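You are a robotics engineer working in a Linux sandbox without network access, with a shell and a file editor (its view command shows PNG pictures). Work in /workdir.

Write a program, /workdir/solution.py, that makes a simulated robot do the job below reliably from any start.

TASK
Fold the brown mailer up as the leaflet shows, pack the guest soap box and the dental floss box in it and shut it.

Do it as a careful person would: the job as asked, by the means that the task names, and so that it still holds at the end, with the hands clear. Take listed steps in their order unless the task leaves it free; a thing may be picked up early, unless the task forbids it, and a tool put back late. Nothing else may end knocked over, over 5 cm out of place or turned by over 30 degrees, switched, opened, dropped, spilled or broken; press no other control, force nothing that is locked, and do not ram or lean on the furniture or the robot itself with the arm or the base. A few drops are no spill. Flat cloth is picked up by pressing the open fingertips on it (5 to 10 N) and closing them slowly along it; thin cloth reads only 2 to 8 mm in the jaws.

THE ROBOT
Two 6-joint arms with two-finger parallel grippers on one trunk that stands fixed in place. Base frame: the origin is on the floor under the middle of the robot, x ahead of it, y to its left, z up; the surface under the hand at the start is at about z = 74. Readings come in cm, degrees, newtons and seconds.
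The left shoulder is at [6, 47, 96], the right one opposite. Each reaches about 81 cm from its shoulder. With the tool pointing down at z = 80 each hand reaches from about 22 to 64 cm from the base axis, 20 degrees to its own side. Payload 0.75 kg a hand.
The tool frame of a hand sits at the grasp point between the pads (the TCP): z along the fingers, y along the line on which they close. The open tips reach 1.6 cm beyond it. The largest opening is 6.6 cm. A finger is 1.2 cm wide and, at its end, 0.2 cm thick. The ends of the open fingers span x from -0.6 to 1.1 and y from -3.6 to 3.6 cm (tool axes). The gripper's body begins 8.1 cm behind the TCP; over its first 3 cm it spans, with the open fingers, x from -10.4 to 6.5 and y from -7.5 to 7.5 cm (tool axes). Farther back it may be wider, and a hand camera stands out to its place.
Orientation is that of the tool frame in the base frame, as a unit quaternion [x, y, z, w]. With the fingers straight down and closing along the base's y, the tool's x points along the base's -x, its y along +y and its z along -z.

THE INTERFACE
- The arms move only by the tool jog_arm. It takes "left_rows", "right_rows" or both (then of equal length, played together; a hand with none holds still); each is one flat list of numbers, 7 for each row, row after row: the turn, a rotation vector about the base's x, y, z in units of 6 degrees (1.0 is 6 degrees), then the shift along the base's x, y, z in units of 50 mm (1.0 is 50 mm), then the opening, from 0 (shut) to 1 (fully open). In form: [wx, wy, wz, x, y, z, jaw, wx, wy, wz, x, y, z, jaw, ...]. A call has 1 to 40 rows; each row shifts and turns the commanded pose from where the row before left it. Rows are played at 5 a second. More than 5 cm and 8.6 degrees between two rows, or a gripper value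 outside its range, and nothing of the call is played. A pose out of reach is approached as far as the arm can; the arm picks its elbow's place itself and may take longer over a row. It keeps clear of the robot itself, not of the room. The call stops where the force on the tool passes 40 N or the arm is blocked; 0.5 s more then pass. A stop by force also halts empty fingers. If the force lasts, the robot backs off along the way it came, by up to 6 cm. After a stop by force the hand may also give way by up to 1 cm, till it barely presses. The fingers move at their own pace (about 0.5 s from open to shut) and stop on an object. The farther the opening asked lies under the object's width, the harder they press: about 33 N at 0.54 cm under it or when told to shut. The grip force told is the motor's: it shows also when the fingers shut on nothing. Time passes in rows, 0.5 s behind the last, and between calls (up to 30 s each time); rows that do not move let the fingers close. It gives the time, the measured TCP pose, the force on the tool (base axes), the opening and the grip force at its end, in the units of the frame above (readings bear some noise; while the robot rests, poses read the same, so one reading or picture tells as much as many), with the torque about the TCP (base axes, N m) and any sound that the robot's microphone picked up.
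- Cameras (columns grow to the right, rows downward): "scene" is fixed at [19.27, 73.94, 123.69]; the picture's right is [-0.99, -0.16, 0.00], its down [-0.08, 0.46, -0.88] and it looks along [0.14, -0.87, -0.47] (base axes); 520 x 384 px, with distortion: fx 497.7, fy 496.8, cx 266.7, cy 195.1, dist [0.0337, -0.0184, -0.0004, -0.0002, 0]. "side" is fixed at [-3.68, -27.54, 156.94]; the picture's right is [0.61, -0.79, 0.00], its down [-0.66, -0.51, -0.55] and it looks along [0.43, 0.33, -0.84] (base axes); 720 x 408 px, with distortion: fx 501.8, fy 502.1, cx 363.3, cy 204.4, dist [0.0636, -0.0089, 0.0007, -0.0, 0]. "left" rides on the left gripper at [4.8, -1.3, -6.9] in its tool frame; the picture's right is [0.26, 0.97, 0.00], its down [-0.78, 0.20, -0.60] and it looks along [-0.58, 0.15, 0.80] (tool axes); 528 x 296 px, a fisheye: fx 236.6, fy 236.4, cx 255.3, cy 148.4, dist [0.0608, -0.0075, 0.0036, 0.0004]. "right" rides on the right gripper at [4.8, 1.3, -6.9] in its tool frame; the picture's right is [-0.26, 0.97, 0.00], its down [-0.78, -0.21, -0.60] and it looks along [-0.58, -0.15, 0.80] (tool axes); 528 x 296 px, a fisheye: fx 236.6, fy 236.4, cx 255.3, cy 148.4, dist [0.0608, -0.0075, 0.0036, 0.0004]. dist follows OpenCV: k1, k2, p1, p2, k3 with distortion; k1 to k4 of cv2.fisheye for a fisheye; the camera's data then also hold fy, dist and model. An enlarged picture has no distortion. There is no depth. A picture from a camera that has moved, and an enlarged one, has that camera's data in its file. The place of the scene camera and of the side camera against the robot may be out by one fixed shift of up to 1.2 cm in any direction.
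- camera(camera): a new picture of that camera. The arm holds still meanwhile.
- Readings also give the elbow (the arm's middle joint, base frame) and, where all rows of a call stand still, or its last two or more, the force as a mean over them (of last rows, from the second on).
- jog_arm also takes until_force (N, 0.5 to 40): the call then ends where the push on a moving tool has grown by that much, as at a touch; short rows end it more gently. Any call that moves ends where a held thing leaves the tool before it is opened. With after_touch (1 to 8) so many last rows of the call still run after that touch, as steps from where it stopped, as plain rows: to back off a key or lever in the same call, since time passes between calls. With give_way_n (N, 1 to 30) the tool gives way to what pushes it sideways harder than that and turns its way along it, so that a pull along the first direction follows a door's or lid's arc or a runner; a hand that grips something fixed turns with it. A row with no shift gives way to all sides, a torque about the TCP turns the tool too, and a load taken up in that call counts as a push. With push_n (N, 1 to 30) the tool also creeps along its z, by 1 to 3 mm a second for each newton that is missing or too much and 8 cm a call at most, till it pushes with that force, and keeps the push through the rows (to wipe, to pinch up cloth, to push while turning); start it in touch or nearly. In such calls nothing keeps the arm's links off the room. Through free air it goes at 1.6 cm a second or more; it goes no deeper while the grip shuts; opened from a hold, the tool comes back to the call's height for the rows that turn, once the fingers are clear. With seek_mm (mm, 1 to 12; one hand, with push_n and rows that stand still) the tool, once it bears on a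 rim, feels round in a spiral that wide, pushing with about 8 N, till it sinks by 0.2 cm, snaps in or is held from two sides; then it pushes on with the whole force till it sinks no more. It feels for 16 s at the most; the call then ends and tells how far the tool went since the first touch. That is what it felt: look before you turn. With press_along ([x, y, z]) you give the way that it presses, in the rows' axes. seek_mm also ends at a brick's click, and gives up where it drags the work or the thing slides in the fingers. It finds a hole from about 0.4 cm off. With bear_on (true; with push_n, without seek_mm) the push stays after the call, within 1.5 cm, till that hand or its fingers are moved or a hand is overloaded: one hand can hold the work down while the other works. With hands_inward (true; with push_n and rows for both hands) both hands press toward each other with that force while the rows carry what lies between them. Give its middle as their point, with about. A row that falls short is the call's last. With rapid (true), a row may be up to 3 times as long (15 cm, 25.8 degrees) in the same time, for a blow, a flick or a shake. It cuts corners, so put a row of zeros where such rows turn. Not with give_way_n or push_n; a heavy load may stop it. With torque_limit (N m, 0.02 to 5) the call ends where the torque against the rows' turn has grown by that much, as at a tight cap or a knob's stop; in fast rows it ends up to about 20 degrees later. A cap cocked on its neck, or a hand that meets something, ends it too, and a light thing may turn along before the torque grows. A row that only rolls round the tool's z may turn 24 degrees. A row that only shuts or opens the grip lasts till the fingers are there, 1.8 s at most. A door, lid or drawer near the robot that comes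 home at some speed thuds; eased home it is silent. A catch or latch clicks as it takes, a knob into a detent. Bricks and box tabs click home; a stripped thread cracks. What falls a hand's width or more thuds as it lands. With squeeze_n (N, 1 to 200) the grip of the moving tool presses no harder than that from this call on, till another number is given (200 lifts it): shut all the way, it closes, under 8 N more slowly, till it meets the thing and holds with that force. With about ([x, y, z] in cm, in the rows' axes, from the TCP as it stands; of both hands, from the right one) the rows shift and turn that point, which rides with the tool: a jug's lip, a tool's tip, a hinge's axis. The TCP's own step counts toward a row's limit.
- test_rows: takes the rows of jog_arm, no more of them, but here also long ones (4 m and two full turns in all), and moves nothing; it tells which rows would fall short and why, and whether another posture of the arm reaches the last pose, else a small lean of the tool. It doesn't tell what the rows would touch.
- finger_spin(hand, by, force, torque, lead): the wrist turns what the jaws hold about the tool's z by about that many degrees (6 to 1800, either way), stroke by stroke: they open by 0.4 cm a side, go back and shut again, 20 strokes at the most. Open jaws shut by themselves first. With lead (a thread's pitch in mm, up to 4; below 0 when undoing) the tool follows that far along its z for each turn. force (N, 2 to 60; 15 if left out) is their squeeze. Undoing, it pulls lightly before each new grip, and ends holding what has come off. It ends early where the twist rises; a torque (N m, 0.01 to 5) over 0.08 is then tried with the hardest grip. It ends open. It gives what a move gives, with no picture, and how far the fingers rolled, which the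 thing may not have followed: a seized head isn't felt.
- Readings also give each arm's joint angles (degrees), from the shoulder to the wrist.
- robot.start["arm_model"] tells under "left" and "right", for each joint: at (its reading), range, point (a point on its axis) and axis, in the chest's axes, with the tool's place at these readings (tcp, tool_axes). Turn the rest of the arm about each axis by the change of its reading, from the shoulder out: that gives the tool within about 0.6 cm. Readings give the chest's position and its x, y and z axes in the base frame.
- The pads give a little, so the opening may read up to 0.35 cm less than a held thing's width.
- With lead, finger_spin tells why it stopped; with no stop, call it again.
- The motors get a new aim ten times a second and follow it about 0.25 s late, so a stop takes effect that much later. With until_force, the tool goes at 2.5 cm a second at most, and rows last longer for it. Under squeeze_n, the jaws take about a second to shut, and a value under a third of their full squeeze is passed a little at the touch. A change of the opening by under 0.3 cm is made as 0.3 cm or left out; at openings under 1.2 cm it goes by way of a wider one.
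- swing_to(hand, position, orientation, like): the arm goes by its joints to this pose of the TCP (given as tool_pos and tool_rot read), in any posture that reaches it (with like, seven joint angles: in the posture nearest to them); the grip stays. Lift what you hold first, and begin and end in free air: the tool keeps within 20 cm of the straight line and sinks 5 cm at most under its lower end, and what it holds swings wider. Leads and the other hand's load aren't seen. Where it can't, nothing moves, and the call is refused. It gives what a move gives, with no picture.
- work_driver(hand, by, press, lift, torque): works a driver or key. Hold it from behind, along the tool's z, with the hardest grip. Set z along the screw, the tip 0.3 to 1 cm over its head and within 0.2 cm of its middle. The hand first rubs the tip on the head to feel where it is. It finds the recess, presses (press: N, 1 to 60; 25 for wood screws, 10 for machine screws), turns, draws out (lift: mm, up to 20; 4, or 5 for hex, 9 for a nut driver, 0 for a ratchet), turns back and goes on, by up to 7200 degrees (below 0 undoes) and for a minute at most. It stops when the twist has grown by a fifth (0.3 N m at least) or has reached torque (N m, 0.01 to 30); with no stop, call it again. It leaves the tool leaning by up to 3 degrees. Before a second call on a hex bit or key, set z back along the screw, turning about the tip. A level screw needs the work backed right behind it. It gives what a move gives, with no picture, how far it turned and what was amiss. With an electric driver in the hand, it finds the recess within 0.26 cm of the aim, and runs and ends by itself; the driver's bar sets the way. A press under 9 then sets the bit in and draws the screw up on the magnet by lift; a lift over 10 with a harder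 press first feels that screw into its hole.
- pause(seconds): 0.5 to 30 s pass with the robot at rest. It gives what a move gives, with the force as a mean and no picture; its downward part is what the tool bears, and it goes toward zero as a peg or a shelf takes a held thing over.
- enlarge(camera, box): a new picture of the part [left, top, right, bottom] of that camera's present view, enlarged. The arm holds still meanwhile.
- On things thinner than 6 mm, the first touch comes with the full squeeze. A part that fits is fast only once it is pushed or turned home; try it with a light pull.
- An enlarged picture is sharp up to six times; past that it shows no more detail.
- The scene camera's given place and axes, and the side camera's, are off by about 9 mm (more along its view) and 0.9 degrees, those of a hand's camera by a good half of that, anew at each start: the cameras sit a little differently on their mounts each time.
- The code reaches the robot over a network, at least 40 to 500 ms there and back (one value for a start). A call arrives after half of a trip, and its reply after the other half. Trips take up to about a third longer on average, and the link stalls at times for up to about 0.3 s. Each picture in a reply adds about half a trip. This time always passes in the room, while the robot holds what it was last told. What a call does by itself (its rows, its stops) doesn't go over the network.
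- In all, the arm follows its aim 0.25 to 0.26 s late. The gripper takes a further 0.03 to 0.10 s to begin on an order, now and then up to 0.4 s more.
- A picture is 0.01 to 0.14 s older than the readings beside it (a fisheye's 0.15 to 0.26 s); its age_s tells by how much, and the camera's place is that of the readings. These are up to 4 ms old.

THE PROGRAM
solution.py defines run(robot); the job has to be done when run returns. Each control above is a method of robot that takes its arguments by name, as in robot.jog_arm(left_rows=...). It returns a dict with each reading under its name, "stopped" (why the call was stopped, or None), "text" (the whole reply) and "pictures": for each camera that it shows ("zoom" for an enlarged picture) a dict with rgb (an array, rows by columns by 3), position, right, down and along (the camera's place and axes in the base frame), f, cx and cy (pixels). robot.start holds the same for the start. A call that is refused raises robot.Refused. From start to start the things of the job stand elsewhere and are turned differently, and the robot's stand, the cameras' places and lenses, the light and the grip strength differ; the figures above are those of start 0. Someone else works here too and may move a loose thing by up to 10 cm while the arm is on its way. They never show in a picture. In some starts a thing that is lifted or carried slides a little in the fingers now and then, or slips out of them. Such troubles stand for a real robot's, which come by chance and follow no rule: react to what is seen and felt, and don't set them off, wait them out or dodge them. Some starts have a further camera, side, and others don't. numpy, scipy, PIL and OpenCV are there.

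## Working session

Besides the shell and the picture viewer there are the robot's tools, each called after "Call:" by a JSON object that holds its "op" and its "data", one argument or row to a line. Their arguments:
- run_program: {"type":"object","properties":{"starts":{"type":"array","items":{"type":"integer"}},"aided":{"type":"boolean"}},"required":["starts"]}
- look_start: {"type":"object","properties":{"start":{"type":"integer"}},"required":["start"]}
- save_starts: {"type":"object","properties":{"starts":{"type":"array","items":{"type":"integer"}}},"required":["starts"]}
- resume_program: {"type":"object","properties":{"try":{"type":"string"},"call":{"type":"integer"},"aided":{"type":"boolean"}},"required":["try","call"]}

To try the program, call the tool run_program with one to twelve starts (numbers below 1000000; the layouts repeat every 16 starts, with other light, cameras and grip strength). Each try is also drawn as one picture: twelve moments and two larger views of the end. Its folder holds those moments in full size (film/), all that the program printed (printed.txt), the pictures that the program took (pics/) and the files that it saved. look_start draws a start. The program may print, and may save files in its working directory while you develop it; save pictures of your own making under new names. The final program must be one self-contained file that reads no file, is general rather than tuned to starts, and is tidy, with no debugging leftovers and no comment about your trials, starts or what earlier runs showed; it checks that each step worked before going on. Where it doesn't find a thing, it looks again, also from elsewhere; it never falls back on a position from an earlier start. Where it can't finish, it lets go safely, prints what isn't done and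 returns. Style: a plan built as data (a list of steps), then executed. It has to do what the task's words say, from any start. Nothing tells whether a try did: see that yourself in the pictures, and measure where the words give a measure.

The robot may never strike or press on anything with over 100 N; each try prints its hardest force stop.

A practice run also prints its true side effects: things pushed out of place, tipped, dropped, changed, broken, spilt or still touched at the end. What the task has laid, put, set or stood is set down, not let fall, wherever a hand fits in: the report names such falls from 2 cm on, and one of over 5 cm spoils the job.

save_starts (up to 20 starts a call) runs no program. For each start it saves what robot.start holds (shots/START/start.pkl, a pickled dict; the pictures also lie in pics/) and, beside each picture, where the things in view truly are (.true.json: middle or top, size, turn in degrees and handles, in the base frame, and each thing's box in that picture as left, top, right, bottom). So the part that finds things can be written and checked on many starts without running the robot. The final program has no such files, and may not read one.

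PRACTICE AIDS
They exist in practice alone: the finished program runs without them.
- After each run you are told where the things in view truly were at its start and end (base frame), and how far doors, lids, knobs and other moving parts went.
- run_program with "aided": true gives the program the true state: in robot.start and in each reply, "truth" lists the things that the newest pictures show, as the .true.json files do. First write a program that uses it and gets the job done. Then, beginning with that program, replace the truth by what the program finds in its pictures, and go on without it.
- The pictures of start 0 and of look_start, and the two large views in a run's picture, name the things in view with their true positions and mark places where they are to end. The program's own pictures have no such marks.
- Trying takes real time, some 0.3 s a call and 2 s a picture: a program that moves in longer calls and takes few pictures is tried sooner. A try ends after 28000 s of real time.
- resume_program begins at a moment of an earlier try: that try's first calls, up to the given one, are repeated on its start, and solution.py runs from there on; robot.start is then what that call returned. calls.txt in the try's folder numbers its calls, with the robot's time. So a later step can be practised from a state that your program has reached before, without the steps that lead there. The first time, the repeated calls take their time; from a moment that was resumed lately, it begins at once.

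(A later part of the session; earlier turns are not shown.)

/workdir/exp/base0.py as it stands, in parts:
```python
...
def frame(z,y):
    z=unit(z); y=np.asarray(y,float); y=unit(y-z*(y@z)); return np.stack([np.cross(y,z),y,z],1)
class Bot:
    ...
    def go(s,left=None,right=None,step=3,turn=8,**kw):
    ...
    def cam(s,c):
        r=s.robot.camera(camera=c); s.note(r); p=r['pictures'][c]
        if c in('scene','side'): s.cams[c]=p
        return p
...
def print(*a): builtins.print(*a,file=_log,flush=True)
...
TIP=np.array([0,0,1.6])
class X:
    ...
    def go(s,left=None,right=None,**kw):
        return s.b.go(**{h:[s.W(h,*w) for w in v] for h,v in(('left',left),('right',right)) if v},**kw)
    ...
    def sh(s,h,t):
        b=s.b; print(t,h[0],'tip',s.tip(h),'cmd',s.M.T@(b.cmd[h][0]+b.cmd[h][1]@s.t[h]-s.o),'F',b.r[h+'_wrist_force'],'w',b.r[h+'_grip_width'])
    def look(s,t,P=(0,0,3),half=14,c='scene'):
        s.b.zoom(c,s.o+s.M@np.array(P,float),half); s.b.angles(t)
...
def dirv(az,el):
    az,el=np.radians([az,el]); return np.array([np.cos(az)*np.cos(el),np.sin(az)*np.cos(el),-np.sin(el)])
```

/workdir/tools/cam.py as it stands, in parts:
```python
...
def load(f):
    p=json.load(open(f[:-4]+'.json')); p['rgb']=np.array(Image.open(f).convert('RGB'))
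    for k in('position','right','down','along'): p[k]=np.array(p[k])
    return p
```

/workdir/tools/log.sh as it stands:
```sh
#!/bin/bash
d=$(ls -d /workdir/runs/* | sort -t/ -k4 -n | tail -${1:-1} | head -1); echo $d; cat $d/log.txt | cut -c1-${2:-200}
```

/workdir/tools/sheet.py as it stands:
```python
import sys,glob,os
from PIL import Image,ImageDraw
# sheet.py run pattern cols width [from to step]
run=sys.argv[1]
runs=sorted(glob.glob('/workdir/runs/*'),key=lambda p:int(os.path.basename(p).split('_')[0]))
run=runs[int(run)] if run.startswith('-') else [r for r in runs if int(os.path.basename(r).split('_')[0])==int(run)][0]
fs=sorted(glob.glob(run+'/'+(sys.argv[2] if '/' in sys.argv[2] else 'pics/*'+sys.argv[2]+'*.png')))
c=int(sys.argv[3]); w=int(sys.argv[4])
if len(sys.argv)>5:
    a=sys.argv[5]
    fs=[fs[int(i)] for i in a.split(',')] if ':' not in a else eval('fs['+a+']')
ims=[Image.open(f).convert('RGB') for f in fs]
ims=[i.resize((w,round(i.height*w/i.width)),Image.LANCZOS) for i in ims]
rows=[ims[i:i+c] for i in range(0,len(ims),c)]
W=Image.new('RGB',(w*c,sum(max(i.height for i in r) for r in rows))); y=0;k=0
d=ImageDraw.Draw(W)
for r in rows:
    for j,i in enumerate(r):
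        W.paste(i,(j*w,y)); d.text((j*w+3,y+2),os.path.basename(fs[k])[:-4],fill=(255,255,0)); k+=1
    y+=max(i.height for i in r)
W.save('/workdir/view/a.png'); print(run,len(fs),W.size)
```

Call:
{"op": "resume_program", "data": {
  "try": "009_start1",
  "call": 29,
  "aided": true
}}

```text
start 1: the program ran to its end; ended at 64 s after 22 calls; force stops 0; side effects: order box is still touched; picture: runs/011_start1/film.png
truly, at the start (base frame, cm): brown mailer middle [32.8, 1.0, 74.1], turned -114.0 degrees; guest soap box middle [45.9, 35.8, 74.9], turned 141.0 degrees; brown mailer inside top [33.2, 0.8, 74.3], turned -114.0 degrees; dental floss box middle [29.4, -27.3, 74.8], turned 27.0 degrees; brown mailer left front ear middle [30.0, 14.0, 74.1], turned to -0.0 degrees (shut 90.0, open 0.0); brown mailer left outer wall middle [37.7, 11.7, 74.1], turned to -0.0 degrees (shut 90.0, open 0.0); brown mailer right wall top middle [26.6, -12.7, 74.1], turned to -0.0 degrees (shut 90.0, open 0.0); brown mailer left wall top middle [39.0, 14.6, 74.1], turned to -0.0 degrees (shut 90.0, open 0.0); brown mailer right inner wall middle [25.3, -15.5, 74.1], turned to -0.0 degrees (shut 90.0, open 0.0); brown mailer right outer wall middle [27.9, -9.7, 74.1], turned to -0.0 degrees (shut 90.0, open 0.0); brown mailer left inner wall middle [40.3, 17.5, 74.1], turned to -0.0 degrees (shut 90.0, open 0.0); brown mailer right front ear middle [21.1, -5.5, 74.1], turned to -0.0 degrees (shut 90.0, open 0.0); brown mailer right back ear middle [35.5, -12.1, 74.1], turned to 0.0 degrees (shut 90.0, open 0.0); brown mailer front wall middle [25.5, 4.3, 74.1], turned to 0.0 degrees (shut 90.0, open 0.0); brown mailer left back ear middle [44.4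, 7.5, 74.1], turned to 0.0 degrees (shut 90.0, open 0.0); brown mailer right lid wing middle [43.3, -14.6, 74.1], turned to 0.0 degrees (shut 90.0, open 0.0)
truly, at the end (base frame, cm): brown mailer middle [32.7, -1.0, 74.1], turned -113.0 degrees; guest soap box middle [45.9, 35.8, 74.9], turned 141.0 degrees; brown mailer inside top [33.1, -1.1, 74.3], turned -113.0 degrees; dental floss box middle [29.4, -27.3, 74.8], turned 27.0 degrees; brown mailer back wall middle [40.2, -4.1, 74.1], turned to -0.0 degrees (shut 90.0, open 0.0); brown mailer front wall middle [25.3, 2.1, 74.2], turned to 0.0 degrees (shut 90.0, open 0.0); brown mailer right outer wall middle [28.2, -11.8, 74.2], turned to 0.2 degrees (shut 90.0, open 0.0); brown mailer left wall top middle [36.9, 8.9, 80.0], turned to 8.8 degrees (shut 90.0, open 0.0); brown mailer left outer wall middle [36.5, 8.0, 76.9], turned to 71.3 degrees (shut 90.0, open 0.0); brown mailer left inner wall middle [36.9, 9.0, 83.1], turned to 9.1 degrees (shut 90.0, open 0.0); brown mailer right back ear middle [35.9, -13.9, 74.2], turned to 0.3 degrees (shut 90.0, open 0.0); brown mailer right front ear middle [21.3, -7.8, 74.2], turned to 0.2 degrees (shut 90.0, open 0.0); brown mailer left front ear middle [29.6, 12.0, 74.2], turned to 0.0 degrees (shut 90.0, open 0.0); brown mailer right wall top middle [26.9, -14.8, 74.2], turned to 0.0 degrees (shut 90.0, open 0.0); brown mailer left back ear middle [44.2, 5.9, 74.2], turned to 0.0 degrees (shut 90.0, open 0.0); brown mailer right inner wall middle [25.7, -17.7, 74.2], turned to 0.0 degrees (shut 90.0, open 0.0)
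truly, parts that move: brown mailer left front ear turns from 90 (shut) to 0 (open) degrees: -0 at the start, -0 to -0 on the way, 0 at the end; brown mailer left outer wall turns from 90 (shut) to 0 (open) degrees: -0 at the start, -0 to 140.9 on the way, 71.3 at the end; brown mailer right wall top turns from 90 (shut) to 0 (open) degrees: -0 at the start, -0 to -0 on the way, 0 at the end; brown mailer left wall top turns from 90 (shut) to 0 (open) degrees: -0 at the start, -0 to 26 on the way, 8.8 at the end; brown mailer right inner wall turns from 90 (shut) to 0 (open) degrees: -0 at the start, -0 to -0 on the way, 0 at the end; brown mailer right outer wall turns from 90 (shut) to 0 (open) degrees: -0 at the start, -0 to 0.2 on the way, 0.2 at the end; brown mailer left inner wall turns from 90 (shut) to 0 (open) degrees: -0 at the start, -0 to 26.4 on the way, 9.1 at the end; brown mailer right front ear turns from 90 (shut) to 0 (open) degrees: -0 at the start, -0 to 0.2 on the way, 0.2 at the end
```

```bash
cd /workdir; tools/log.sh; python3 tools/sheet.py -1 'zoom' 4 390 :8
```

```text
/workdir/runs/011_start1
hold r tip [-0.34 -1.5   0.53] cmd [-0.36 -1.81 -0.59] F [-5.0, -9.0, 16.0] w 0.0
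in M [32.6, -0.8, 74.1] -112.0 0 {'liw': 26.4, 'lwt': 26.0, 'low': 7.7}
push l tip [ 1.56 14.65  5.21] cmd [ 0.   11.11  4.  ] F [-3.6, 18.4, 13.0] w 0.0
push M [32.8, -0.9, 74.1] -113.0 0 {'liw': 9.6, 'lwt': 10.6, 'low': 39.8}
rel M [32.7, -1.0, 74.1] -113.0 0 {'liw': 9.6, 'lwt': 9.3, 'low': 16.4}
push l tip [0.22 9.99 4.12] cmd [0.  8.8 4. ] F [-2.2, 3.7, -0.1] w 0.0
push M [32.7, -1.0, 74.1] -113.0 0 {'liw': 9.1, 'lwt': 8.9, 'low': 85.8}
rel M [32.7, -1.0, 74.1] -113.0 0 {'liw': 9.1, 'lwt': 8.9, 'low': 39.4}
push l tip [0.36 7.57 4.75] cmd [0.   6.55 4.2 ] F [-3.8, 5.0, 2.3] w 0.0
push M [32.7, -1.0, 74.1] -113.0 0 {'liw': 9.1, 'lwt': 8.9, 'low': 121.3}
rel M [32.7, -1.0, 74.1] -113.0 0 {'liw': 9.1, 'lwt': 8.9, 'low': 59.2}
push l tip [1.01 6.91 3.55] cmd [-0.    4.9   2.55] F [-7.2, 14.5, 10.7] w 0.0
push M [32.7, -1.0, 74.1] -113.0 0 {'liw': 9.1, 'lwt': 8.8, 'low': 140.9}
rel M [32.7, -1.0, 74.1] -113.0 0 {'liw': 9.1, 'lwt': 8.8, 'low': 71.3}
wait M [32.7, -1.0, 74.1] -113.0 0 {'liw': 9.1, 'lwt': 8.8, 'low': 71.3}
/workdir/runs/011_start1 8 (1560, 446)
```

View /workdir/view/a.png

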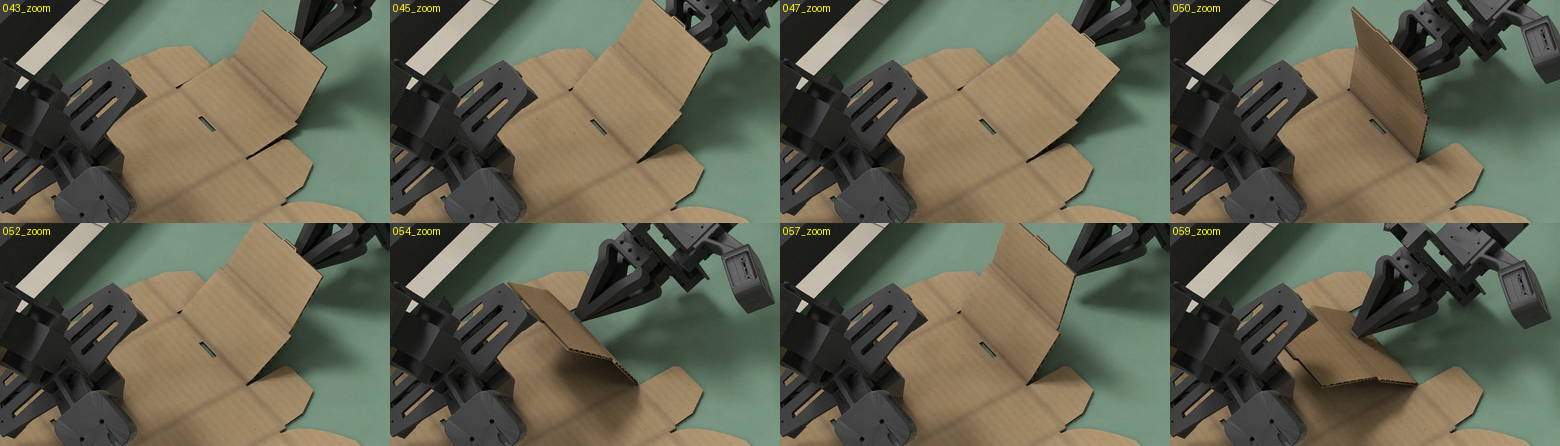

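```bash
cd /workdir; tail -4 runs/011_start1/calls.txt; cat > exp/e4.py <<'E'
def run(robot):
    x=X(robot)
    R=frame(dirv(-90,35),[0,1,0])
    def push(a):
        t=np.radians(a)
        x.go(left=[([0,8.8,4.5],R),([0,8.8+4.5*np.cos(t),4.5*np.sin(t)+0.3],R)],step=2); x.sh('left','push'); x.look('push',(0,8,4),10,'side')
    def rel():
        x.go(left=[([0,8.8,4.5],R),([0,14,4],R)],step=2); x.look('rel',(0,8,4),10,'side')
    push(150); rel(); push(150); rel()
    push(150); robot.pause(seconds=20); rel()
    push(170); rel()
    push(100); rel()
E
cat exp/base0.py exp/e4.py > solution.py
```

```text
48 52.9 s jog_arm
49 53.0 s enlarge
50 63.6 s pause
51 63.6 s enlarge
```

Call:
{"op": "resume_program", "data": {
  "try": "011_start1",
  "call": 48,
  "aided": true
}}

```text
start 1: the program ran to its end; ended at 92 s after 22 calls; force stops 1, the hardest at 40 N; side effects: none; picture: runs/012_start1/film.png
truly, at the start (base frame, cm): brown mailer middle [32.8, 1.0, 74.1], turned -114.0 degrees; guest soap box middle [45.9, 35.8, 74.9], turned 141.0 degrees; brown mailer inside top [33.2, 0.8, 74.3], turned -114.0 degrees; dental floss box middle [29.4, -27.3, 74.8], turned 27.0 degrees; brown mailer left front ear middle [30.0, 14.0, 74.1], turned to -0.0 degrees (shut 90.0, open 0.0); brown mailer left outer wall middle [37.7, 11.7, 74.1], turned to -0.0 degrees (shut 90.0, open 0.0); brown mailer right wall top middle [26.6, -12.7, 74.1], turned to -0.0 degrees (shut 90.0, open 0.0); brown mailer left wall top middle [39.0, 14.6, 74.1], turned to -0.0 degrees (shut 90.0, open 0.0); brown mailer right inner wall middle [25.3, -15.5, 74.1], turned to -0.0 degrees (shut 90.0, open 0.0); brown mailer right outer wall middle [27.9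, -9.7, 74.1], turned to -0.0 degrees (shut 90.0, open 0.0); brown mailer left inner wall middle [40.3, 17.5, 74.1], turned to -0.0 degrees (shut 90.0, open 0.0); brown mailer right front ear middle [21.1, -5.5, 74.1], turned to -0.0 degrees (shut 90.0, open 0.0); brown mailer right back ear middle [35.5, -12.1, 74.1], turned to 0.0 degrees (shut 90.0, open 0.0); brown mailer front wall middle [25.5, 4.3, 74.1], turned to 0.0 degrees (shut 90.0, open 0.0); brown mailer left back ear middle [44.4, 7.5, 74.1], turned to 0.0 degrees (shut 90.0, open 0.0); brown mailer right lid wing middle [43.3, -14.6, 74.1], turned to 0.0 degrees (shut 90.0, open 0.0)
truly, at the end (base frame, cm): brown mailer middle [33.0, -2.9, 74.2], turned -114.0 degrees; guest soap box middle [45.9, 35.8, 74.9], turned 141.0 degrees; brown mailer inside top [33.4, -3.0, 74.3], turned -114.0 degrees; dental floss box middle [29.4, -27.3, 74.8], turned 27.0 degrees; brown mailer left outer wall middle [36.7, 5.5, 77.1], turned to 84.3 degrees (shut 90.0, open 0.0); brown mailer left wall top middle [36.8, 5.7, 80.3], turned to 8.6 degrees (shut 90.0, open 0.0); brown mailer left front ear middle [30.1, 10.2, 74.2], turned to 0.2 degrees (shut 90.0, open 0.0); brown mailer front wall middle [25.7, 0.4, 74.1], turned to 0.0 degrees (shut 90.0, open 0.0); brown mailer back wall middle [40.4, -6.1, 74.2], turned to -0.0 degrees (shut 90.0, open 0.0); brown mailer left inner wall middle [36.6, 5.2, 83.4], turned to 8.9 degrees (shut 90.0, open 0.0); brown mailer right outer wall middle [28.3, -13.6, 74.2], turned to 0.0 degrees (shut 90.0, open 0.0); brown mailer left back ear middle [44.6, 3.8, 74.2], turned to 0.1 degrees (shut 90.0, open 0.0); brown mailer right front ear middle [21.5, -9.5, 74.2],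 turned to 0.2 degrees (shut 90.0, open 0.0); brown mailer right back ear middle [35.9, -15.9, 74.2], turned to 0.2 degrees (shut 90.0, open 0.0); brown mailer right wall top middle [27.0, -16.6, 74.2], turned to 0.0 degrees (shut 90.0, open 0.0); brown mailer lid middle [47.6, -9.3, 74.2], turned to 0.0 degrees (shut 90.0, open 0.0)
truly, parts that move: brown mailer left front ear turns from 90 (shut) to 0 (open) degrees: -0 at the start, -0 to 0.2 on the way, 0.2 at the end; brown mailer left outer wall turns from 90 (shut) to 0 (open) degrees: -0 at the start, -0 to 141.6 on the way, 84.3 at the end; brown mailer right wall top turns from 90 (shut) to 0 (open) degrees: -0 at the start, -0 to -0 on the way, 0 at the end; brown mailer left wall top turns from 90 (shut) to 0 (open) degrees: -0 at the start, -0 to 26 on the way, 8.6 at the end; brown mailer right inner wall turns from 90 (shut) to 0 (open) degrees: -0 at the start, -0 to -0 on the way, 0 at the end; brown mailer right outer wall turns from 90 (shut) to 0 (open) degrees: -0 at the start, -0 to 0.2 on the way, 0 at the end; brown mailer left inner wall turns from 90 (shut) to 0 (open) degrees: -0 at the start, -0 to 26.4 on the way, 8.9 at the end; brown mailer right front ear turns from 90 (shut) to 0 (open) degrees: -0 at the start, -0 to 0.2 on the way, 0.2 at the end
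```

```bash
cd /workdir; tools/log.sh
```

```text
/workdir/runs/012_start1
push l tip [0.58 6.81 3.35] cmd [0.   4.9  2.55] F [-8.8, 19.6, 17.1] w 0.0
push M [32.9, -1.2, 74.2] -114.0 0 {'lwt': 8.8, 'low': 141.5, 'liw': 9.0}
rel M [32.9, -1.3, 74.1] -114.0 0 {'lwt': 8.8, 'low': 75.9, 'liw': 9.0}
push l tip [0.59 6.67 3.36] cmd [0.   4.9  2.55] F [-9.1, 20.7, 17.2] w 0.0
push M [33.0, -1.4, 74.1] -114.0 0 {'lwt': 8.7, 'low': 141.5, 'liw': 9.0}
rel M [33.0, -1.4, 74.1] -114.0 0 {'lwt': 8.7, 'low': 78.5, 'liw': 9.0}
push l tip [0.56 6.68 3.29] cmd [0.   4.9  2.55] F [-8.9, 19.9, 16.6] w 0.0
push M [33.1, -1.5, 74.1] -115.0 0 {'lwt': 8.7, 'low': 141.4, 'liw': 9.0}
rel M [33.1, -1.6, 74.1] -115.0 0 {'lwt': 8.7, 'low': 84.2, 'liw': 9.0}
  STOP stopped in row 6 (left hand): the force on the tool passed its limit at 40 N (the readings are from after the stop); the commanded pose is now the measured one
push l tip [1.04 6.8  3.09] cmd [1.04 6.8  3.09] F [6.5, -3.5, -0.4] w 0.0
push M [33.4, -2.3, 74.1] -116.0 0 {'lwt': 8.6, 'low': 138.3, 'liw': 8.9}
rel M [33.4, -2.3, 74.1] -116.0 0 {'lwt': 8.6, 'low': 84.3, 'liw': 8.9}
push l tip [-1.03  8.31  3.65] cmd [0.   8.02 4.73] F [0.6, -0.3, -5.2] w 0.0
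push M [33.0, -2.9, 74.2] -114.0 0 {'lwt': 8.6, 'low': 84.6, 'liw': 8.9}
rel M [33.0, -2.9, 74.2] -114.0 0 {'lwt': 8.6, 'low': 84.3, 'liw': 8.9}
```

```bash
cd /workdir
cat > exp/kin.py <<'E'
SIDE={'left':1,'right':-1}
def rz(a): c,s=np.cos(a),np.sin(a); return np.array([[c,-s,0],[s,c,0],[0,0,1]])
def ry(a): c,s=np.cos(a),np.sin(a); return np.array([[c,0,s],[0,1,0],[-s,0,c]])
UP,BEND,FORE,HAND=30.585,np.radians(11.23),30.0,19.97
def fk(h,q):
    s=-SIDE[h]; o=np.array([6,47.*SIDE[h],96]); R1=rz(s*q[0])
    e=o+R1@ry(q[1]+BEND)[:,2]*UP; R3=R1@ry(q[1]+q[2]); w=e+R3[:,2]*FORE
    R4=R3@rz(s*q[3]); R=R4@ry(q[4])@rz(s*q[5]); p=w+R[:,2]*HAND
    ax=np.array([[0,0,s],R1[:,1],R1[:,1],s*R3[:,2],R4[:,1],s*R[:,2]]); pt=np.array([o,o,e,w,w,w])
    return p,R,ax,pt
def ik(h,p,R,like):
    s=-SIDE[h]; d=p-R[:,2]*HAND-np.array([6,47.*SIDE[h],96]); az=np.arctan2(d[1],d[0]); L=np.linalg.norm(d)
    if L>60: return None
    a=np.arctan2(np.hypot(d[0],d[1]),d[2]); up=a-np.arccos((UP**2+L*L-FORE**2)/(2*UP*L)); fo=a+np.arccos((FORE**2+L*L-UP**2)/(2*FORE*L))
    W=(rz(az)@ry(fo)).T@R; best=None
    for g in(1,-1):
        q=np.array([s*az,up-BEND,fo-up+BEND,s*np.arctan2(g*W[1,2],g*W[0,2]),g*np.arccos(np.clip(W[2,2],-1,1)),s*np.arctan2(g*W[2,1],-g*W[2,0])])
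        q=like+(q-like+np.pi)%(2*np.pi)-np.pi
        if best is None or np.abs(q-like).sum()<np.abs(best-like).sum(): best=q
    return best
def joints(r,h): return np.radians(np.delete(r[h+'_joint angles'],2))
E
cat > exp/e5.py <<'E'
def run(robot):
    x=X(robot); b=x.b; rng=np.random.default_rng(1); data=[]
    def rec(tag,pic=True):
        d=dict(tag=tag,r={k:v for k,v in b.r.items() if k not in('pictures','truth')},cmd=dict(b.cmd),pics={})
        if pic:
            for h in SIDE:
                p=dict(b.cam(h)); p['rgb']=cv2.imencode('.png',p['rgb'])[1]; d['pics'][h]=p
        d['M']=b.th['brown mailer']; data.append(d)
    rec('start',False)
    def both(p,az,el,roll,j=1,**kw):
        w={}
        for h,s in SIDE.items():
            z=dirv(-s*az,el); R=Rot.align_vectors([z],[[0,0,-1]])[0].as_matrix()@frame([0,0,-1],[0,1,0])@rz(np.radians(s*roll))
            P=np.array([x.o[0]+p[0],x.o[1]*0.5+s*p[1],74+p[2]]); w[h]=[(P-R@TIP,R,j),(None,None,j,1)]
        b.go(**w,**kw)
    L=[((3,14,16),90,90,0),((3,14,10),90,75,0),((3,14,6),90,60,0),((3,16,6),110,50,0),((3,16,12),110,50,40),((3,16,12),110,50,80),((6,14,8),110,70,80),
       ((6,16,8),90,90,80),((0,18,14),90,90,40),((0,18,6),90,90,-40),((4,18,12),90,90,-90),((4,15,8),90,75,-90),((8,15,14),150,70,-130),((8,15,9),170,60,-60),((8,15,14),170,60,0),((6,14,14),0,70,0),((6,14,8),0,70,-45),((3,14,10),90,75,0)]
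    for a in L: both(*a,step=3,turn=8.5); rec('free')
    for el in(80,60):
        both((0,13,3),90,el,0,0); rec('free')
        for z in(0.7,-0.3,-1,-1.7,-1,0.7,3):
            both((0,13,z),90,el,0,0,step=1); rec('press')
    pickle.dump(data,open('data.pkl','wb'))
E
cat exp/base0.py exp/kin.py exp/e5.py > solution.py
```

```text
(no output)
```

Call:
{"op": "run_program", "data": {
  "starts": [12,23],
  "aided": true
}}

```text
start 12: the program ran to its end; ended at 74 s after 102 calls; force stops 2, the hardest at 42 N; side effects: none; picture: runs/013_start12/film.png
truly, at the start (base frame, cm): brown mailer middle [34.1, -6.1, 74.1], turned -87.0 degrees; guest soap box middle [43.4, 26.5, 74.9], turned -142.0 degrees; brown mailer inside top [34.5, -6.0, 74.3], turned -87.0 degrees; dental floss box middle [46.2, -27.0, 74.8], turned 13.0 degrees; brown mailer right outer wall middle [34.7, -17.8, 74.1], turned to -0.0 degrees (shut 90.0, open 0.0); brown mailer right back ear middle [42.6, -16.3, 74.1], turned to 0.0 degrees (shut 90.0, open 0.0); brown mailer right wall top middle [34.9, -21.0, 74.1], turned to -0.0 degrees (shut 90.0, open 0.0); brown mailer right inner wall middle [35.1, -24.2, 74.1], turned to -0.0 degrees (shut 90.0, open 0.0); brown mailer right front ear middle [26.8, -17.2, 74.1], turned to -0.0 degrees (shut 90.0, open 0.0); brown mailer back wall middle [42.1, -5.6, 74.1], turned to -0.0 degrees (shut 90.0, open 0.0); brown mailer right lid wing middle [50.6, -14.9, 74.1], turned to 0.0 degrees (shut 90.0, open 0.0); brown mailer left wall top middle [33.2, 8.9, 74.1], turned to -0.0 degrees (shut 90.0, open 0.0); brown mailer left outer wall middle [33.4, 5.7, 74.1], turned to -0.0 degrees (shut 90.0, open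 0.0); brown mailer left inner wall middle [33.0, 12.0, 74.1], turned to -0.0 degrees (shut 90.0, open 0.0); brown mailer left back ear middle [41.4, 5.1, 74.1], turned to 0.0 degrees (shut 90.0, open 0.0); brown mailer front wall middle [26.1, -6.5, 74.1], turned to 0.0 degrees (shut 90.0, open 0.0)
truly, at the end (base frame, cm): brown mailer middle [34.0, -5.7, 74.2], turned -87.0 degrees; guest soap box middle [43.4, 26.5, 74.9], turned -142.0 degrees; brown mailer inside top [34.4, -5.7, 74.3], turned -87.0 degrees; dental floss box middle [46.2, -27.0, 74.8], turned 13.0 degrees; brown mailer left inner wall middle [32.9, 12.4, 74.2], turned to 0.1 degrees (shut 90.0, open 0.0); brown mailer left wall top middle [33.1, 9.3, 74.2], turned to -0.1 degrees (shut 90.0, open 0.0); brown mailer right outer wall middle [34.7, -17.4, 74.2], turned to 0.0 degrees (shut 90.0, open 0.0); brown mailer right wall top middle [34.9, -20.6, 74.2], turned to 0.2 degrees (shut 90.0, open 0.0); brown mailer left outer wall middle [33.3, 6.0, 74.2], turned to 0.0 degrees (shut 90.0, open 0.0); brown mailer right inner wall middle [35.0, -23.8, 74.2], turned to -0.0 degrees (shut 90.0, open 0.0); brown mailer right front ear middle [26.7, -16.9, 74.2], turned to 0.0 degrees (shut 90.0, open 0.0); brown mailer right back ear middle [42.5, -16.0, 74.2], turned to 0.0 degrees (shut 90.0, open 0.0); brown mailer left back ear middle [41.3, 5.5, 74.2], turned to 0.0 degrees (shut 90.0, open 0.0); brown mailer left front ear middle [25.5, 4.6, 74.2], turned to 0.0 degrees (shut 90.0, open 0.0); brown mailer front wall middle [26.0, -6.2, 74.2], turned to 0.0 degrees (shut 90.0, open 0.0); brown mailer back wall middle [42.0, -5.2, 74.2], turned to -0.0 degrees (shut 90.0, open 0.0)
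truly, parts that move: brown mailer right outer wall turns from 90 (shut) to 0 (open) degrees: -0 at the start, -0 to -0 on the way, 0 at the end; brown mailer right back ear turns from 90 (shut) to 0 (open) degrees: 0 at the start, 0 to 0 on the way, 0 at the end; brown mailer right wall top turns from 90 (shut) to 0 (open) degrees: -0 at the start, -0 to 0.2 on the way, 0.2 at the end; brown mailer right inner wall turns from 90 (shut) to 0 (open) degrees: -0 at the start, -0 to -0 on the way, -0 at the end; brown mailer right front ear turns from 90 (shut) to 0 (open) degrees: -0 at the start, -0 to -0 on the way, 0 at the end; brown mailer back wall turns from 90 (shut) to 0 (open) degrees: -0 at the start, -0 to -0 on the way, -0 at the end; brown mailer right lid wing turns from 90 (shut) to 0 (open) degrees: 0 at the start, 0 to 0 on the way, 0 at the end; brown mailer left wall top turns from 90 (shut) to 0 (open) degrees: -0 at the start, -0.4 to -0 on the way, -0.1 at the end

start 23: the program ran to its end; ended at 68 s after 102 calls; force stops 3, the hardest at 48 N; side effects: none; picture: runs/013_start23/film.png
truly, at the start (base frame, cm): brown mailer middle [30.2, -1.9, 74.1], turned -87.0 degrees; guest soap box middle [42.1, 24.3, 74.9], turned -28.0 degrees; brown mailer inside top [30.6, -1.8, 74.3], turned -87.0 degrees; dental floss box middle [35.5, -29.1, 74.8], turned 166.0 degrees; brown mailer left wall top middle [29.5, 13.1, 74.1], turned to -0.0 degrees (shut 90.0, open 0.0); brown mailer left outer wall middle [29.7, 9.9, 74.1], turned to -0.0 degrees (shut 90.0, open 0.0); brown mailer left back ear middle [37.6, 9.2, 74.1], turned to 0.0 degrees (shut 90.0, open 0.0); brown mailer left inner wall middle [29.4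, 16.3, 74.1], turned to -0.0 degrees (shut 90.0, open 0.0); brown mailer left front ear middle [21.8, 8.5, 74.1], turned to -0.0 degrees (shut 90.0, open 0.0); brown mailer left lid wing middle [45.7, 8.7, 74.1], turned to 0.0 degrees (shut 90.0, open 0.0); brown mailer right outer wall middle [30.8, -13.6, 74.1], turned to -0.0 degrees (shut 90.0, open 0.0); brown mailer right wall top middle [30.9, -16.8, 74.1], turned to -0.0 degrees (shut 90.0, open 0.0); brown mailer back wall middle [38.3, -1.5, 74.1], turned to -0.0 degrees (shut 90.0, open 0.0); brown mailer right inner wall middle [31.1, -20.0, 74.1], turned to -0.0 degrees (shut 90.0, open 0.0); brown mailer right back ear middle [38.6, -12.2, 74.1], turned to 0.0 degrees (shut 90.0, open 0.0); brown mailer right front ear middle [22.8, -13.0, 74.1], turned to -0.0 degrees (shut 90.0, open 0.0)
truly, at the end (base frame, cm): brown mailer middle [30.3, -1.8, 74.2], turned -87.0 degrees; guest soap box middle [42.1, 24.3, 74.9], turned -28.0 degrees; brown mailer inside top [30.7, -1.7, 74.3], turned -87.0 degrees; dental floss box middle [35.5, -29.1, 74.8], turned 166.0 degrees; brown mailer left wall top middle [29.6, 13.2, 74.2], turned to 0.4 degrees (shut 90.0, open 0.0); brown mailer right outer wall middle [30.9, -13.5, 74.1], turned to 0.0 degrees (shut 90.0, open 0.0); brown mailer right wall top middle [31.0, -16.7, 74.2], turned to 0.4 degrees (shut 90.0, open 0.0); brown mailer left inner wall middle [29.4, 16.3, 74.2], turned to 0.0 degrees (shut 90.0, open 0.0); brown mailer left outer wall middle [29.7, 10.0, 74.2], turned to -0.0 degrees (shut 90.0, open 0.0); brown mailer right inner wall middle [31.2, -19.9, 74.2], turned to -0.0 degrees (shut 90.0, open 0.0); brown mailer right front ear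 middle [22.9, -12.9, 74.2], turned to 0.1 degrees (shut 90.0, open 0.0); brown mailer left back ear middle [37.7, 9.3, 74.2], turned to 0.0 degrees (shut 90.0, open 0.0); brown mailer right back ear middle [38.7, -12.1, 74.2], turned to 0.0 degrees (shut 90.0, open 0.0); brown mailer left front ear middle [21.9, 8.6, 74.2], turned to 0.0 degrees (shut 90.0, open 0.0); brown mailer front wall middle [22.3, -2.1, 74.2], turned to 0.0 degrees (shut 90.0, open 0.0); brown mailer back wall middle [38.4, -1.4, 74.2], turned to -0.0 degrees (shut 90.0, open 0.0)
truly, parts that move: brown mailer left wall top turns from 90 (shut) to 0 (open) degrees: -0 at the start, -0 to 1.1 on the way, 0.4 at the end; brown mailer left outer wall turns from 90 (shut) to 0 (open) degrees: -0 at the start, -0.1 to -0 on the way, -0 at the end; brown mailer left back ear turns from 90 (shut) to 0 (open) degrees: 0 at the start, 0 to 0 on the way, 0 at the end; brown mailer left inner wall turns from 90 (shut) to 0 (open) degrees: -0 at the start, -0 to -0 on the way, 0 at the end; brown mailer left front ear turns from 90 (shut) to 0 (open) degrees: -0 at the start, -0 to -0 on the way, 0 at the end; brown mailer left lid wing turns from 90 (shut) to 0 (open) degrees: 0 at the start, 0 to 0 on the way, 0 at the end; brown mailer right outer wall turns from 90 (shut) to 0 (open) degrees: -0 at the start, -0 to -0 on the way, 0 at the end; brown mailer right wall top turns from 90 (shut) to 0 (open) degrees: -0 at the start, -0 to 0.4 on the way, 0.4 at the end
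```

```bash
cd /workdir; tools/log.sh; ls -la runs/01[34]*/data.pkl; python3 tools/sheet.py -2 'left' 5 312 :25
```

```text
/workdir/runs/013_start23
  STOP stopped in row 2 (left hand): the force on the tool passed its limit at 47 N (the readings are from after the stop); the commanded pose is now the measured one
  STOP stopped in row 2 (left hand): the force on the tool passed its limit at 41 N (the readings are from after the stop); the commanded pose is now the measured one
  STOP stopped in row 4 (right hand): the force on the tool passed its limit at 48 N (the readings are from after the stop); the commanded pose is now the measured one
-rw-r--r-- 1 agent agent 15660016 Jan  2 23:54 runs/013_start12/data.pkl
-rw-r--r-- 1 agent agent 14209280 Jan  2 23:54 runs/013_start23/data.pkl
/workdir/runs/013_start12 25 (1560, 875)
```

View /workdir/view/a.png

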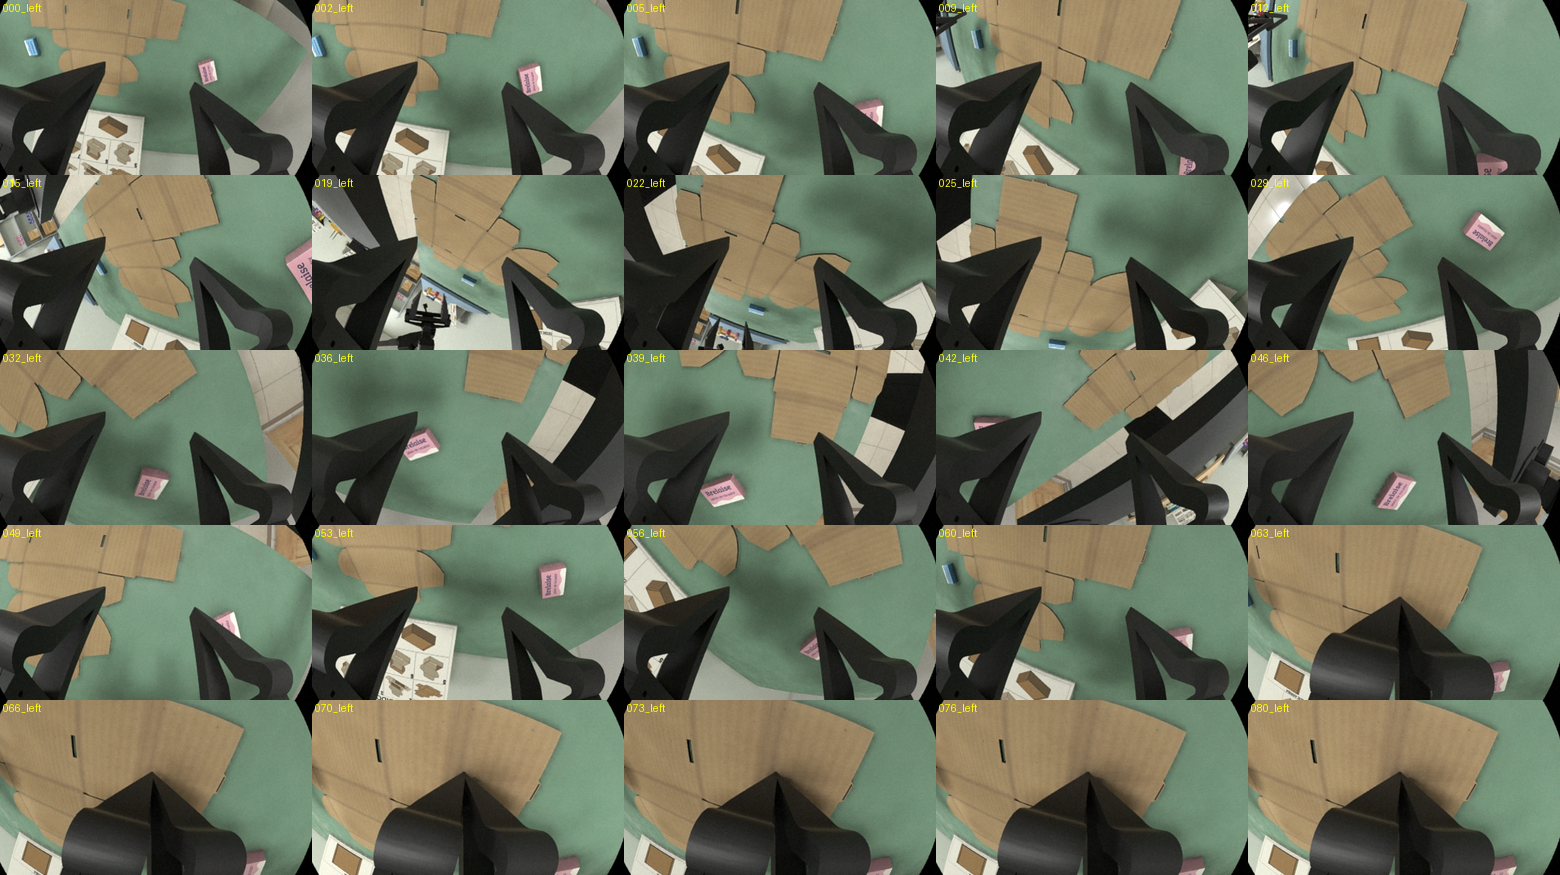

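```bash
cd /workdir; cat > tools/servo.py <<'E'
import numpy as np,pickle
from scipy.spatial.transform import Rotation as Rot
from scipy.optimize import least_squares
np.set_printoptions(precision=2,suppress=True,linewidth=200)
exec(open('exp/kin.py').read())
for run in('013_start12','013_start23'):
    D=pickle.load(open(f'runs/{run}/data.pkl','rb'))
    for h in SIDE:
        def build(off,D):
            T=[];E=[]
            for d in D:
                r=d['r']; p=np.array(r[h+'_tool_pos']); R=Rot.from_quat(r[h+'_tool_rot']).as_matrix()
                q=ik(h,p,R,joints(r,h))
                if q is None: continue
                qc=ik(h,d['cmd'][h][0]+off[:3],d['cmd'][h][1]@Rot.from_rotvec(np.radians(off[3:])).as_matrix(),q)
                if qc is None: continue
                _,_,ax,pt=fk(h,q); F=np.array(r[h+'_wrist_force']); M=np.array(r[h+'_wrist_torque'])
                T.append(np.cross(ax,(p-pt)/100)@F+ax@M); E.append(q-qc)
            return np.array(T),np.array(E)
        DD=[d for d in D[1:22] if np.linalg.norm(d['cmd'][h][0]-d['cmd'][h][1][:,2]*HAND-[6,47*SIDE[h],96])<57 and np.linalg.norm(d['cmd'][h][0]-d['r'][h+'_tool_pos'])<1.5]
        def res(x):
            T,E=build(x[:6],DD); return np.degrees(E-T/x[6:]).ravel()
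        s=least_squares(res,[0]*6+[200,265,227,78,37,10],loss='soft_l1',f_scale=0.1)
        r=D[0]['r']; print(run,h,len(DD),'off',s.x[:6],'K',s.x[6:],'rms',s.fun.reshape(-1,6).std(0)); print('  start',r[h+'_tool_pos'],np.degrees((Rot.from_quat(r[h+'_tool_rot']).inv()*Rot.from_quat([0,1,0,0])).as_rotvec()),r[h+'_wrist_force'], fk(h,joints(r,h))[0])
        T,E=build(s.x[:6],DD)
        if run.endswith('12') and h=='left':
            Q=np.degrees([joints(d['r'],h) for d in D[:1]+DD])
            for t,e,dq in zip(T,E,np.diff(Q,axis=0)): print('   ',t,np.degrees(e),dq.round(0))
        print('  med|tau|',np.median(np.abs(T),0),'med|e|',np.degrees(np.median(np.abs(E),0)))
E
python3 tools/servo.py
```

```text
013_start12 left 19 off [ 0.09  0.04  0.69  0.91 -0.69 -0.05] K [4.31e+02 4.34e+02 5.54e+02 8.30e+01 1.87e+08 1.09e+08] rms [0.14 0.55 0.27 0.25 0.27 0.41]
  start [34.18, 8.46, 101.57] [ 0.92 -0.57 -0.34] [-0.5, 0.4, -0.4] [ 34.21   8.46 101.58]
    [ 0.06 -1.63 -1.46 -0.03 -0.25  0.01] [-0.02  0.18 -0.09  0.04  0.4   0.26] [ -5.   1.  17.   0. -19.  -4.]
    [-0.65  0.09 -2.57 -0.03 -1.62 -0.01] [ 0.08  1.4  -0.14 -0.34  0.6   0.32] [ -5.  -1.  17.  14. -25. -13.]
    [-0.25 -1.54 -1.58  0.2  -0.28 -0.04] [ 0.29 -0.09  0.03 -0.16  0.29  0.16] [ -5.   1.  12.  32. -15. -33.]
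    [ 0.94  0.19  2.39 -0.61  1.21 -0.03] [ 0.28 -0.13  0.72 -0.69 -0.28  0.85] [ -9.   5.  -3.   9.  17. -11.]
    [ 0.34  2.77  1.73 -0.49 -0.32  0.07] [ 0.16  1.55  0.7  -0.02  0.15  0.62] [ -0.  -5.  -2.  -5.   7. -32.]
    [ 0.01  1.31  0.3  -0.13 -0.26  0.02] [ 0.2   1.15  0.65 -0.01  0.19  0.72] [  0.   0.  -1.  -1.   1. -39.]
    [ 0.91  0.86  3.22 -0.2   1.86  0.03] [ 0.07  0.25  0.31 -0.07  0.57  0.13] [  8.   7. -15. -26.  -2.  24.]
    [0.19 0.98 3.24 0.08 1.87 0.01] [ 0.04  0.06  0.92  0.22 -0.01 -0.21] [  6.   1.  -4. -23.   7.  19.]
    [-0.07 -0.23 -2.76  0.09 -1.96  0.04] [-0.11  1.16  0.19  0.37 -0.11 -0.46] [  4. -14.  12.  -0.   1.  44.]
    [-0.27 -1.43 -1.09 -0.06 -0.13  0.03] [-0.04 -0.06  0.06 -0.07  0.27 -0.05] [  1.   6.   5.  -2. -13.  82.]
    [ 0.23  1.79  1.88  0.18  0.46 -0.01] [ 0.17  1.14  0.65  0.12 -0.03 -0.07] [ -4.   0. -11.  -0.  13.  46.]
    [ 0.29 -1.25 -1.18  0.11 -0.22 -0.04] [ 0.3   0.05 -0.14 -0.26  0.44  0.34] [ -2.   0.   7.  14. -18. -11.]
    [ 0.71  1.09  3.31 -0.29  2.29  0.01] [ 0.08  0.41  0.4  -0.23  0.35 -0.29] [ -6.  14. -34.   4.  40.  39.]
    [ 0.62  0.26 -2.71 -0.01 -1.86  0.09] [ 0.02  1.69 -0.31  0.44  0.46 -0.44] [  16.  -15.   28.  -36.  -33. -101.]
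    [-0.18 -1.87 -1.45 -0.18 -0.29  0.03] [-0.08 -0.05  0.01  0.51  0.38 -0.55] [ 0.  4.  4. -4. -8. 50.]
    [ 0.09  1.96  1.51 -0.23  0.19 -0.06] [ 0.19  1.26  1.05 -0.21 -0.13  0.29] [ -9.  -4.   4.  38.   1. -78.]
    [-0.01 -1.64 -1.5   0.22 -0.34  0.08] [-0.2  -0.13  0.26  0.43 -0.01 -0.51] [ 5.  6.  2. -4. -7.  6.]
    [-0.2  -1.73 -1.22 -0.06 -0.19 -0.06] [-0.03 -0.17  0.52  0.05 -0.18 -0.1 ] [ 0.  3.  0.  0. -3. -0.]
    [ 0.16 -1.3  -0.86  0.01 -0.07 -0.06] [-0.09 -0.15  0.58  0.09 -0.25 -0.2 ] [ 0.  1.  0.  0. -1. -0.]
  med|tau| [0.23 1.31 1.58 0.13 0.32 0.03] med|e| [0.09 0.18 0.31 0.21 0.27 0.29]
013_start12 right 21 off [ 0.12  0.03  0.59 -0.76 -0.8   0.03] K [    678.58     301.03     380.22      88.52 8426619.96     176.48] rms [0.23 0.54 0.27 0.33 0.27 0.48]
  start [38.15, -16.59, 97.97] [-0.57 -0.69  0.23] [0.1, 0.2, -0.7] [ 38.12 -16.58  97.98]
  med|tau| [0.1  1.28 1.58 0.13 0.37 0.03] med|e| [0.2  0.26 0.37 0.29 0.17 0.37]
013_start23 left 21 off [ 0.14  0.01  0.6   0.67 -0.68 -0.01] K [     290.85      441.31      370.6       233.21     2371.6  13905033.91] rms [0.18 0.57 0.29 0.35 0.34 0.39]
  start [33.24, 11.68, 99.59] [ 0.69 -0.69 -0.11] [0.3, 0.6, 0.2] [33.21 11.68 99.59]
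  med|tau| [0.25 1.43 1.59 0.15 0.37 0.03] med|e| [0.16 0.29 0.4  0.25 0.31 0.29]
013_start23 right 21 off [ 0.07  0.    0.48 -0.69 -0.58  0.21] K [3.54e+02 3.90e+02 2.85e+02 2.06e+02 4.21e+08 1.06e+08] rms [0.14 0.49 0.3  0.27 0.32 0.37]
  start [31.95, -14.92, 102.54] [-0.8  -0.57  0.34] [0.5, 0.2, 0.2] [ 31.95 -14.96 102.53]
  med|tau| [0.26 1.23 1.5  0.17 0.39 0.04] med|e| [0.1  0.28 0.49 0.19 0.24 0.27]
```

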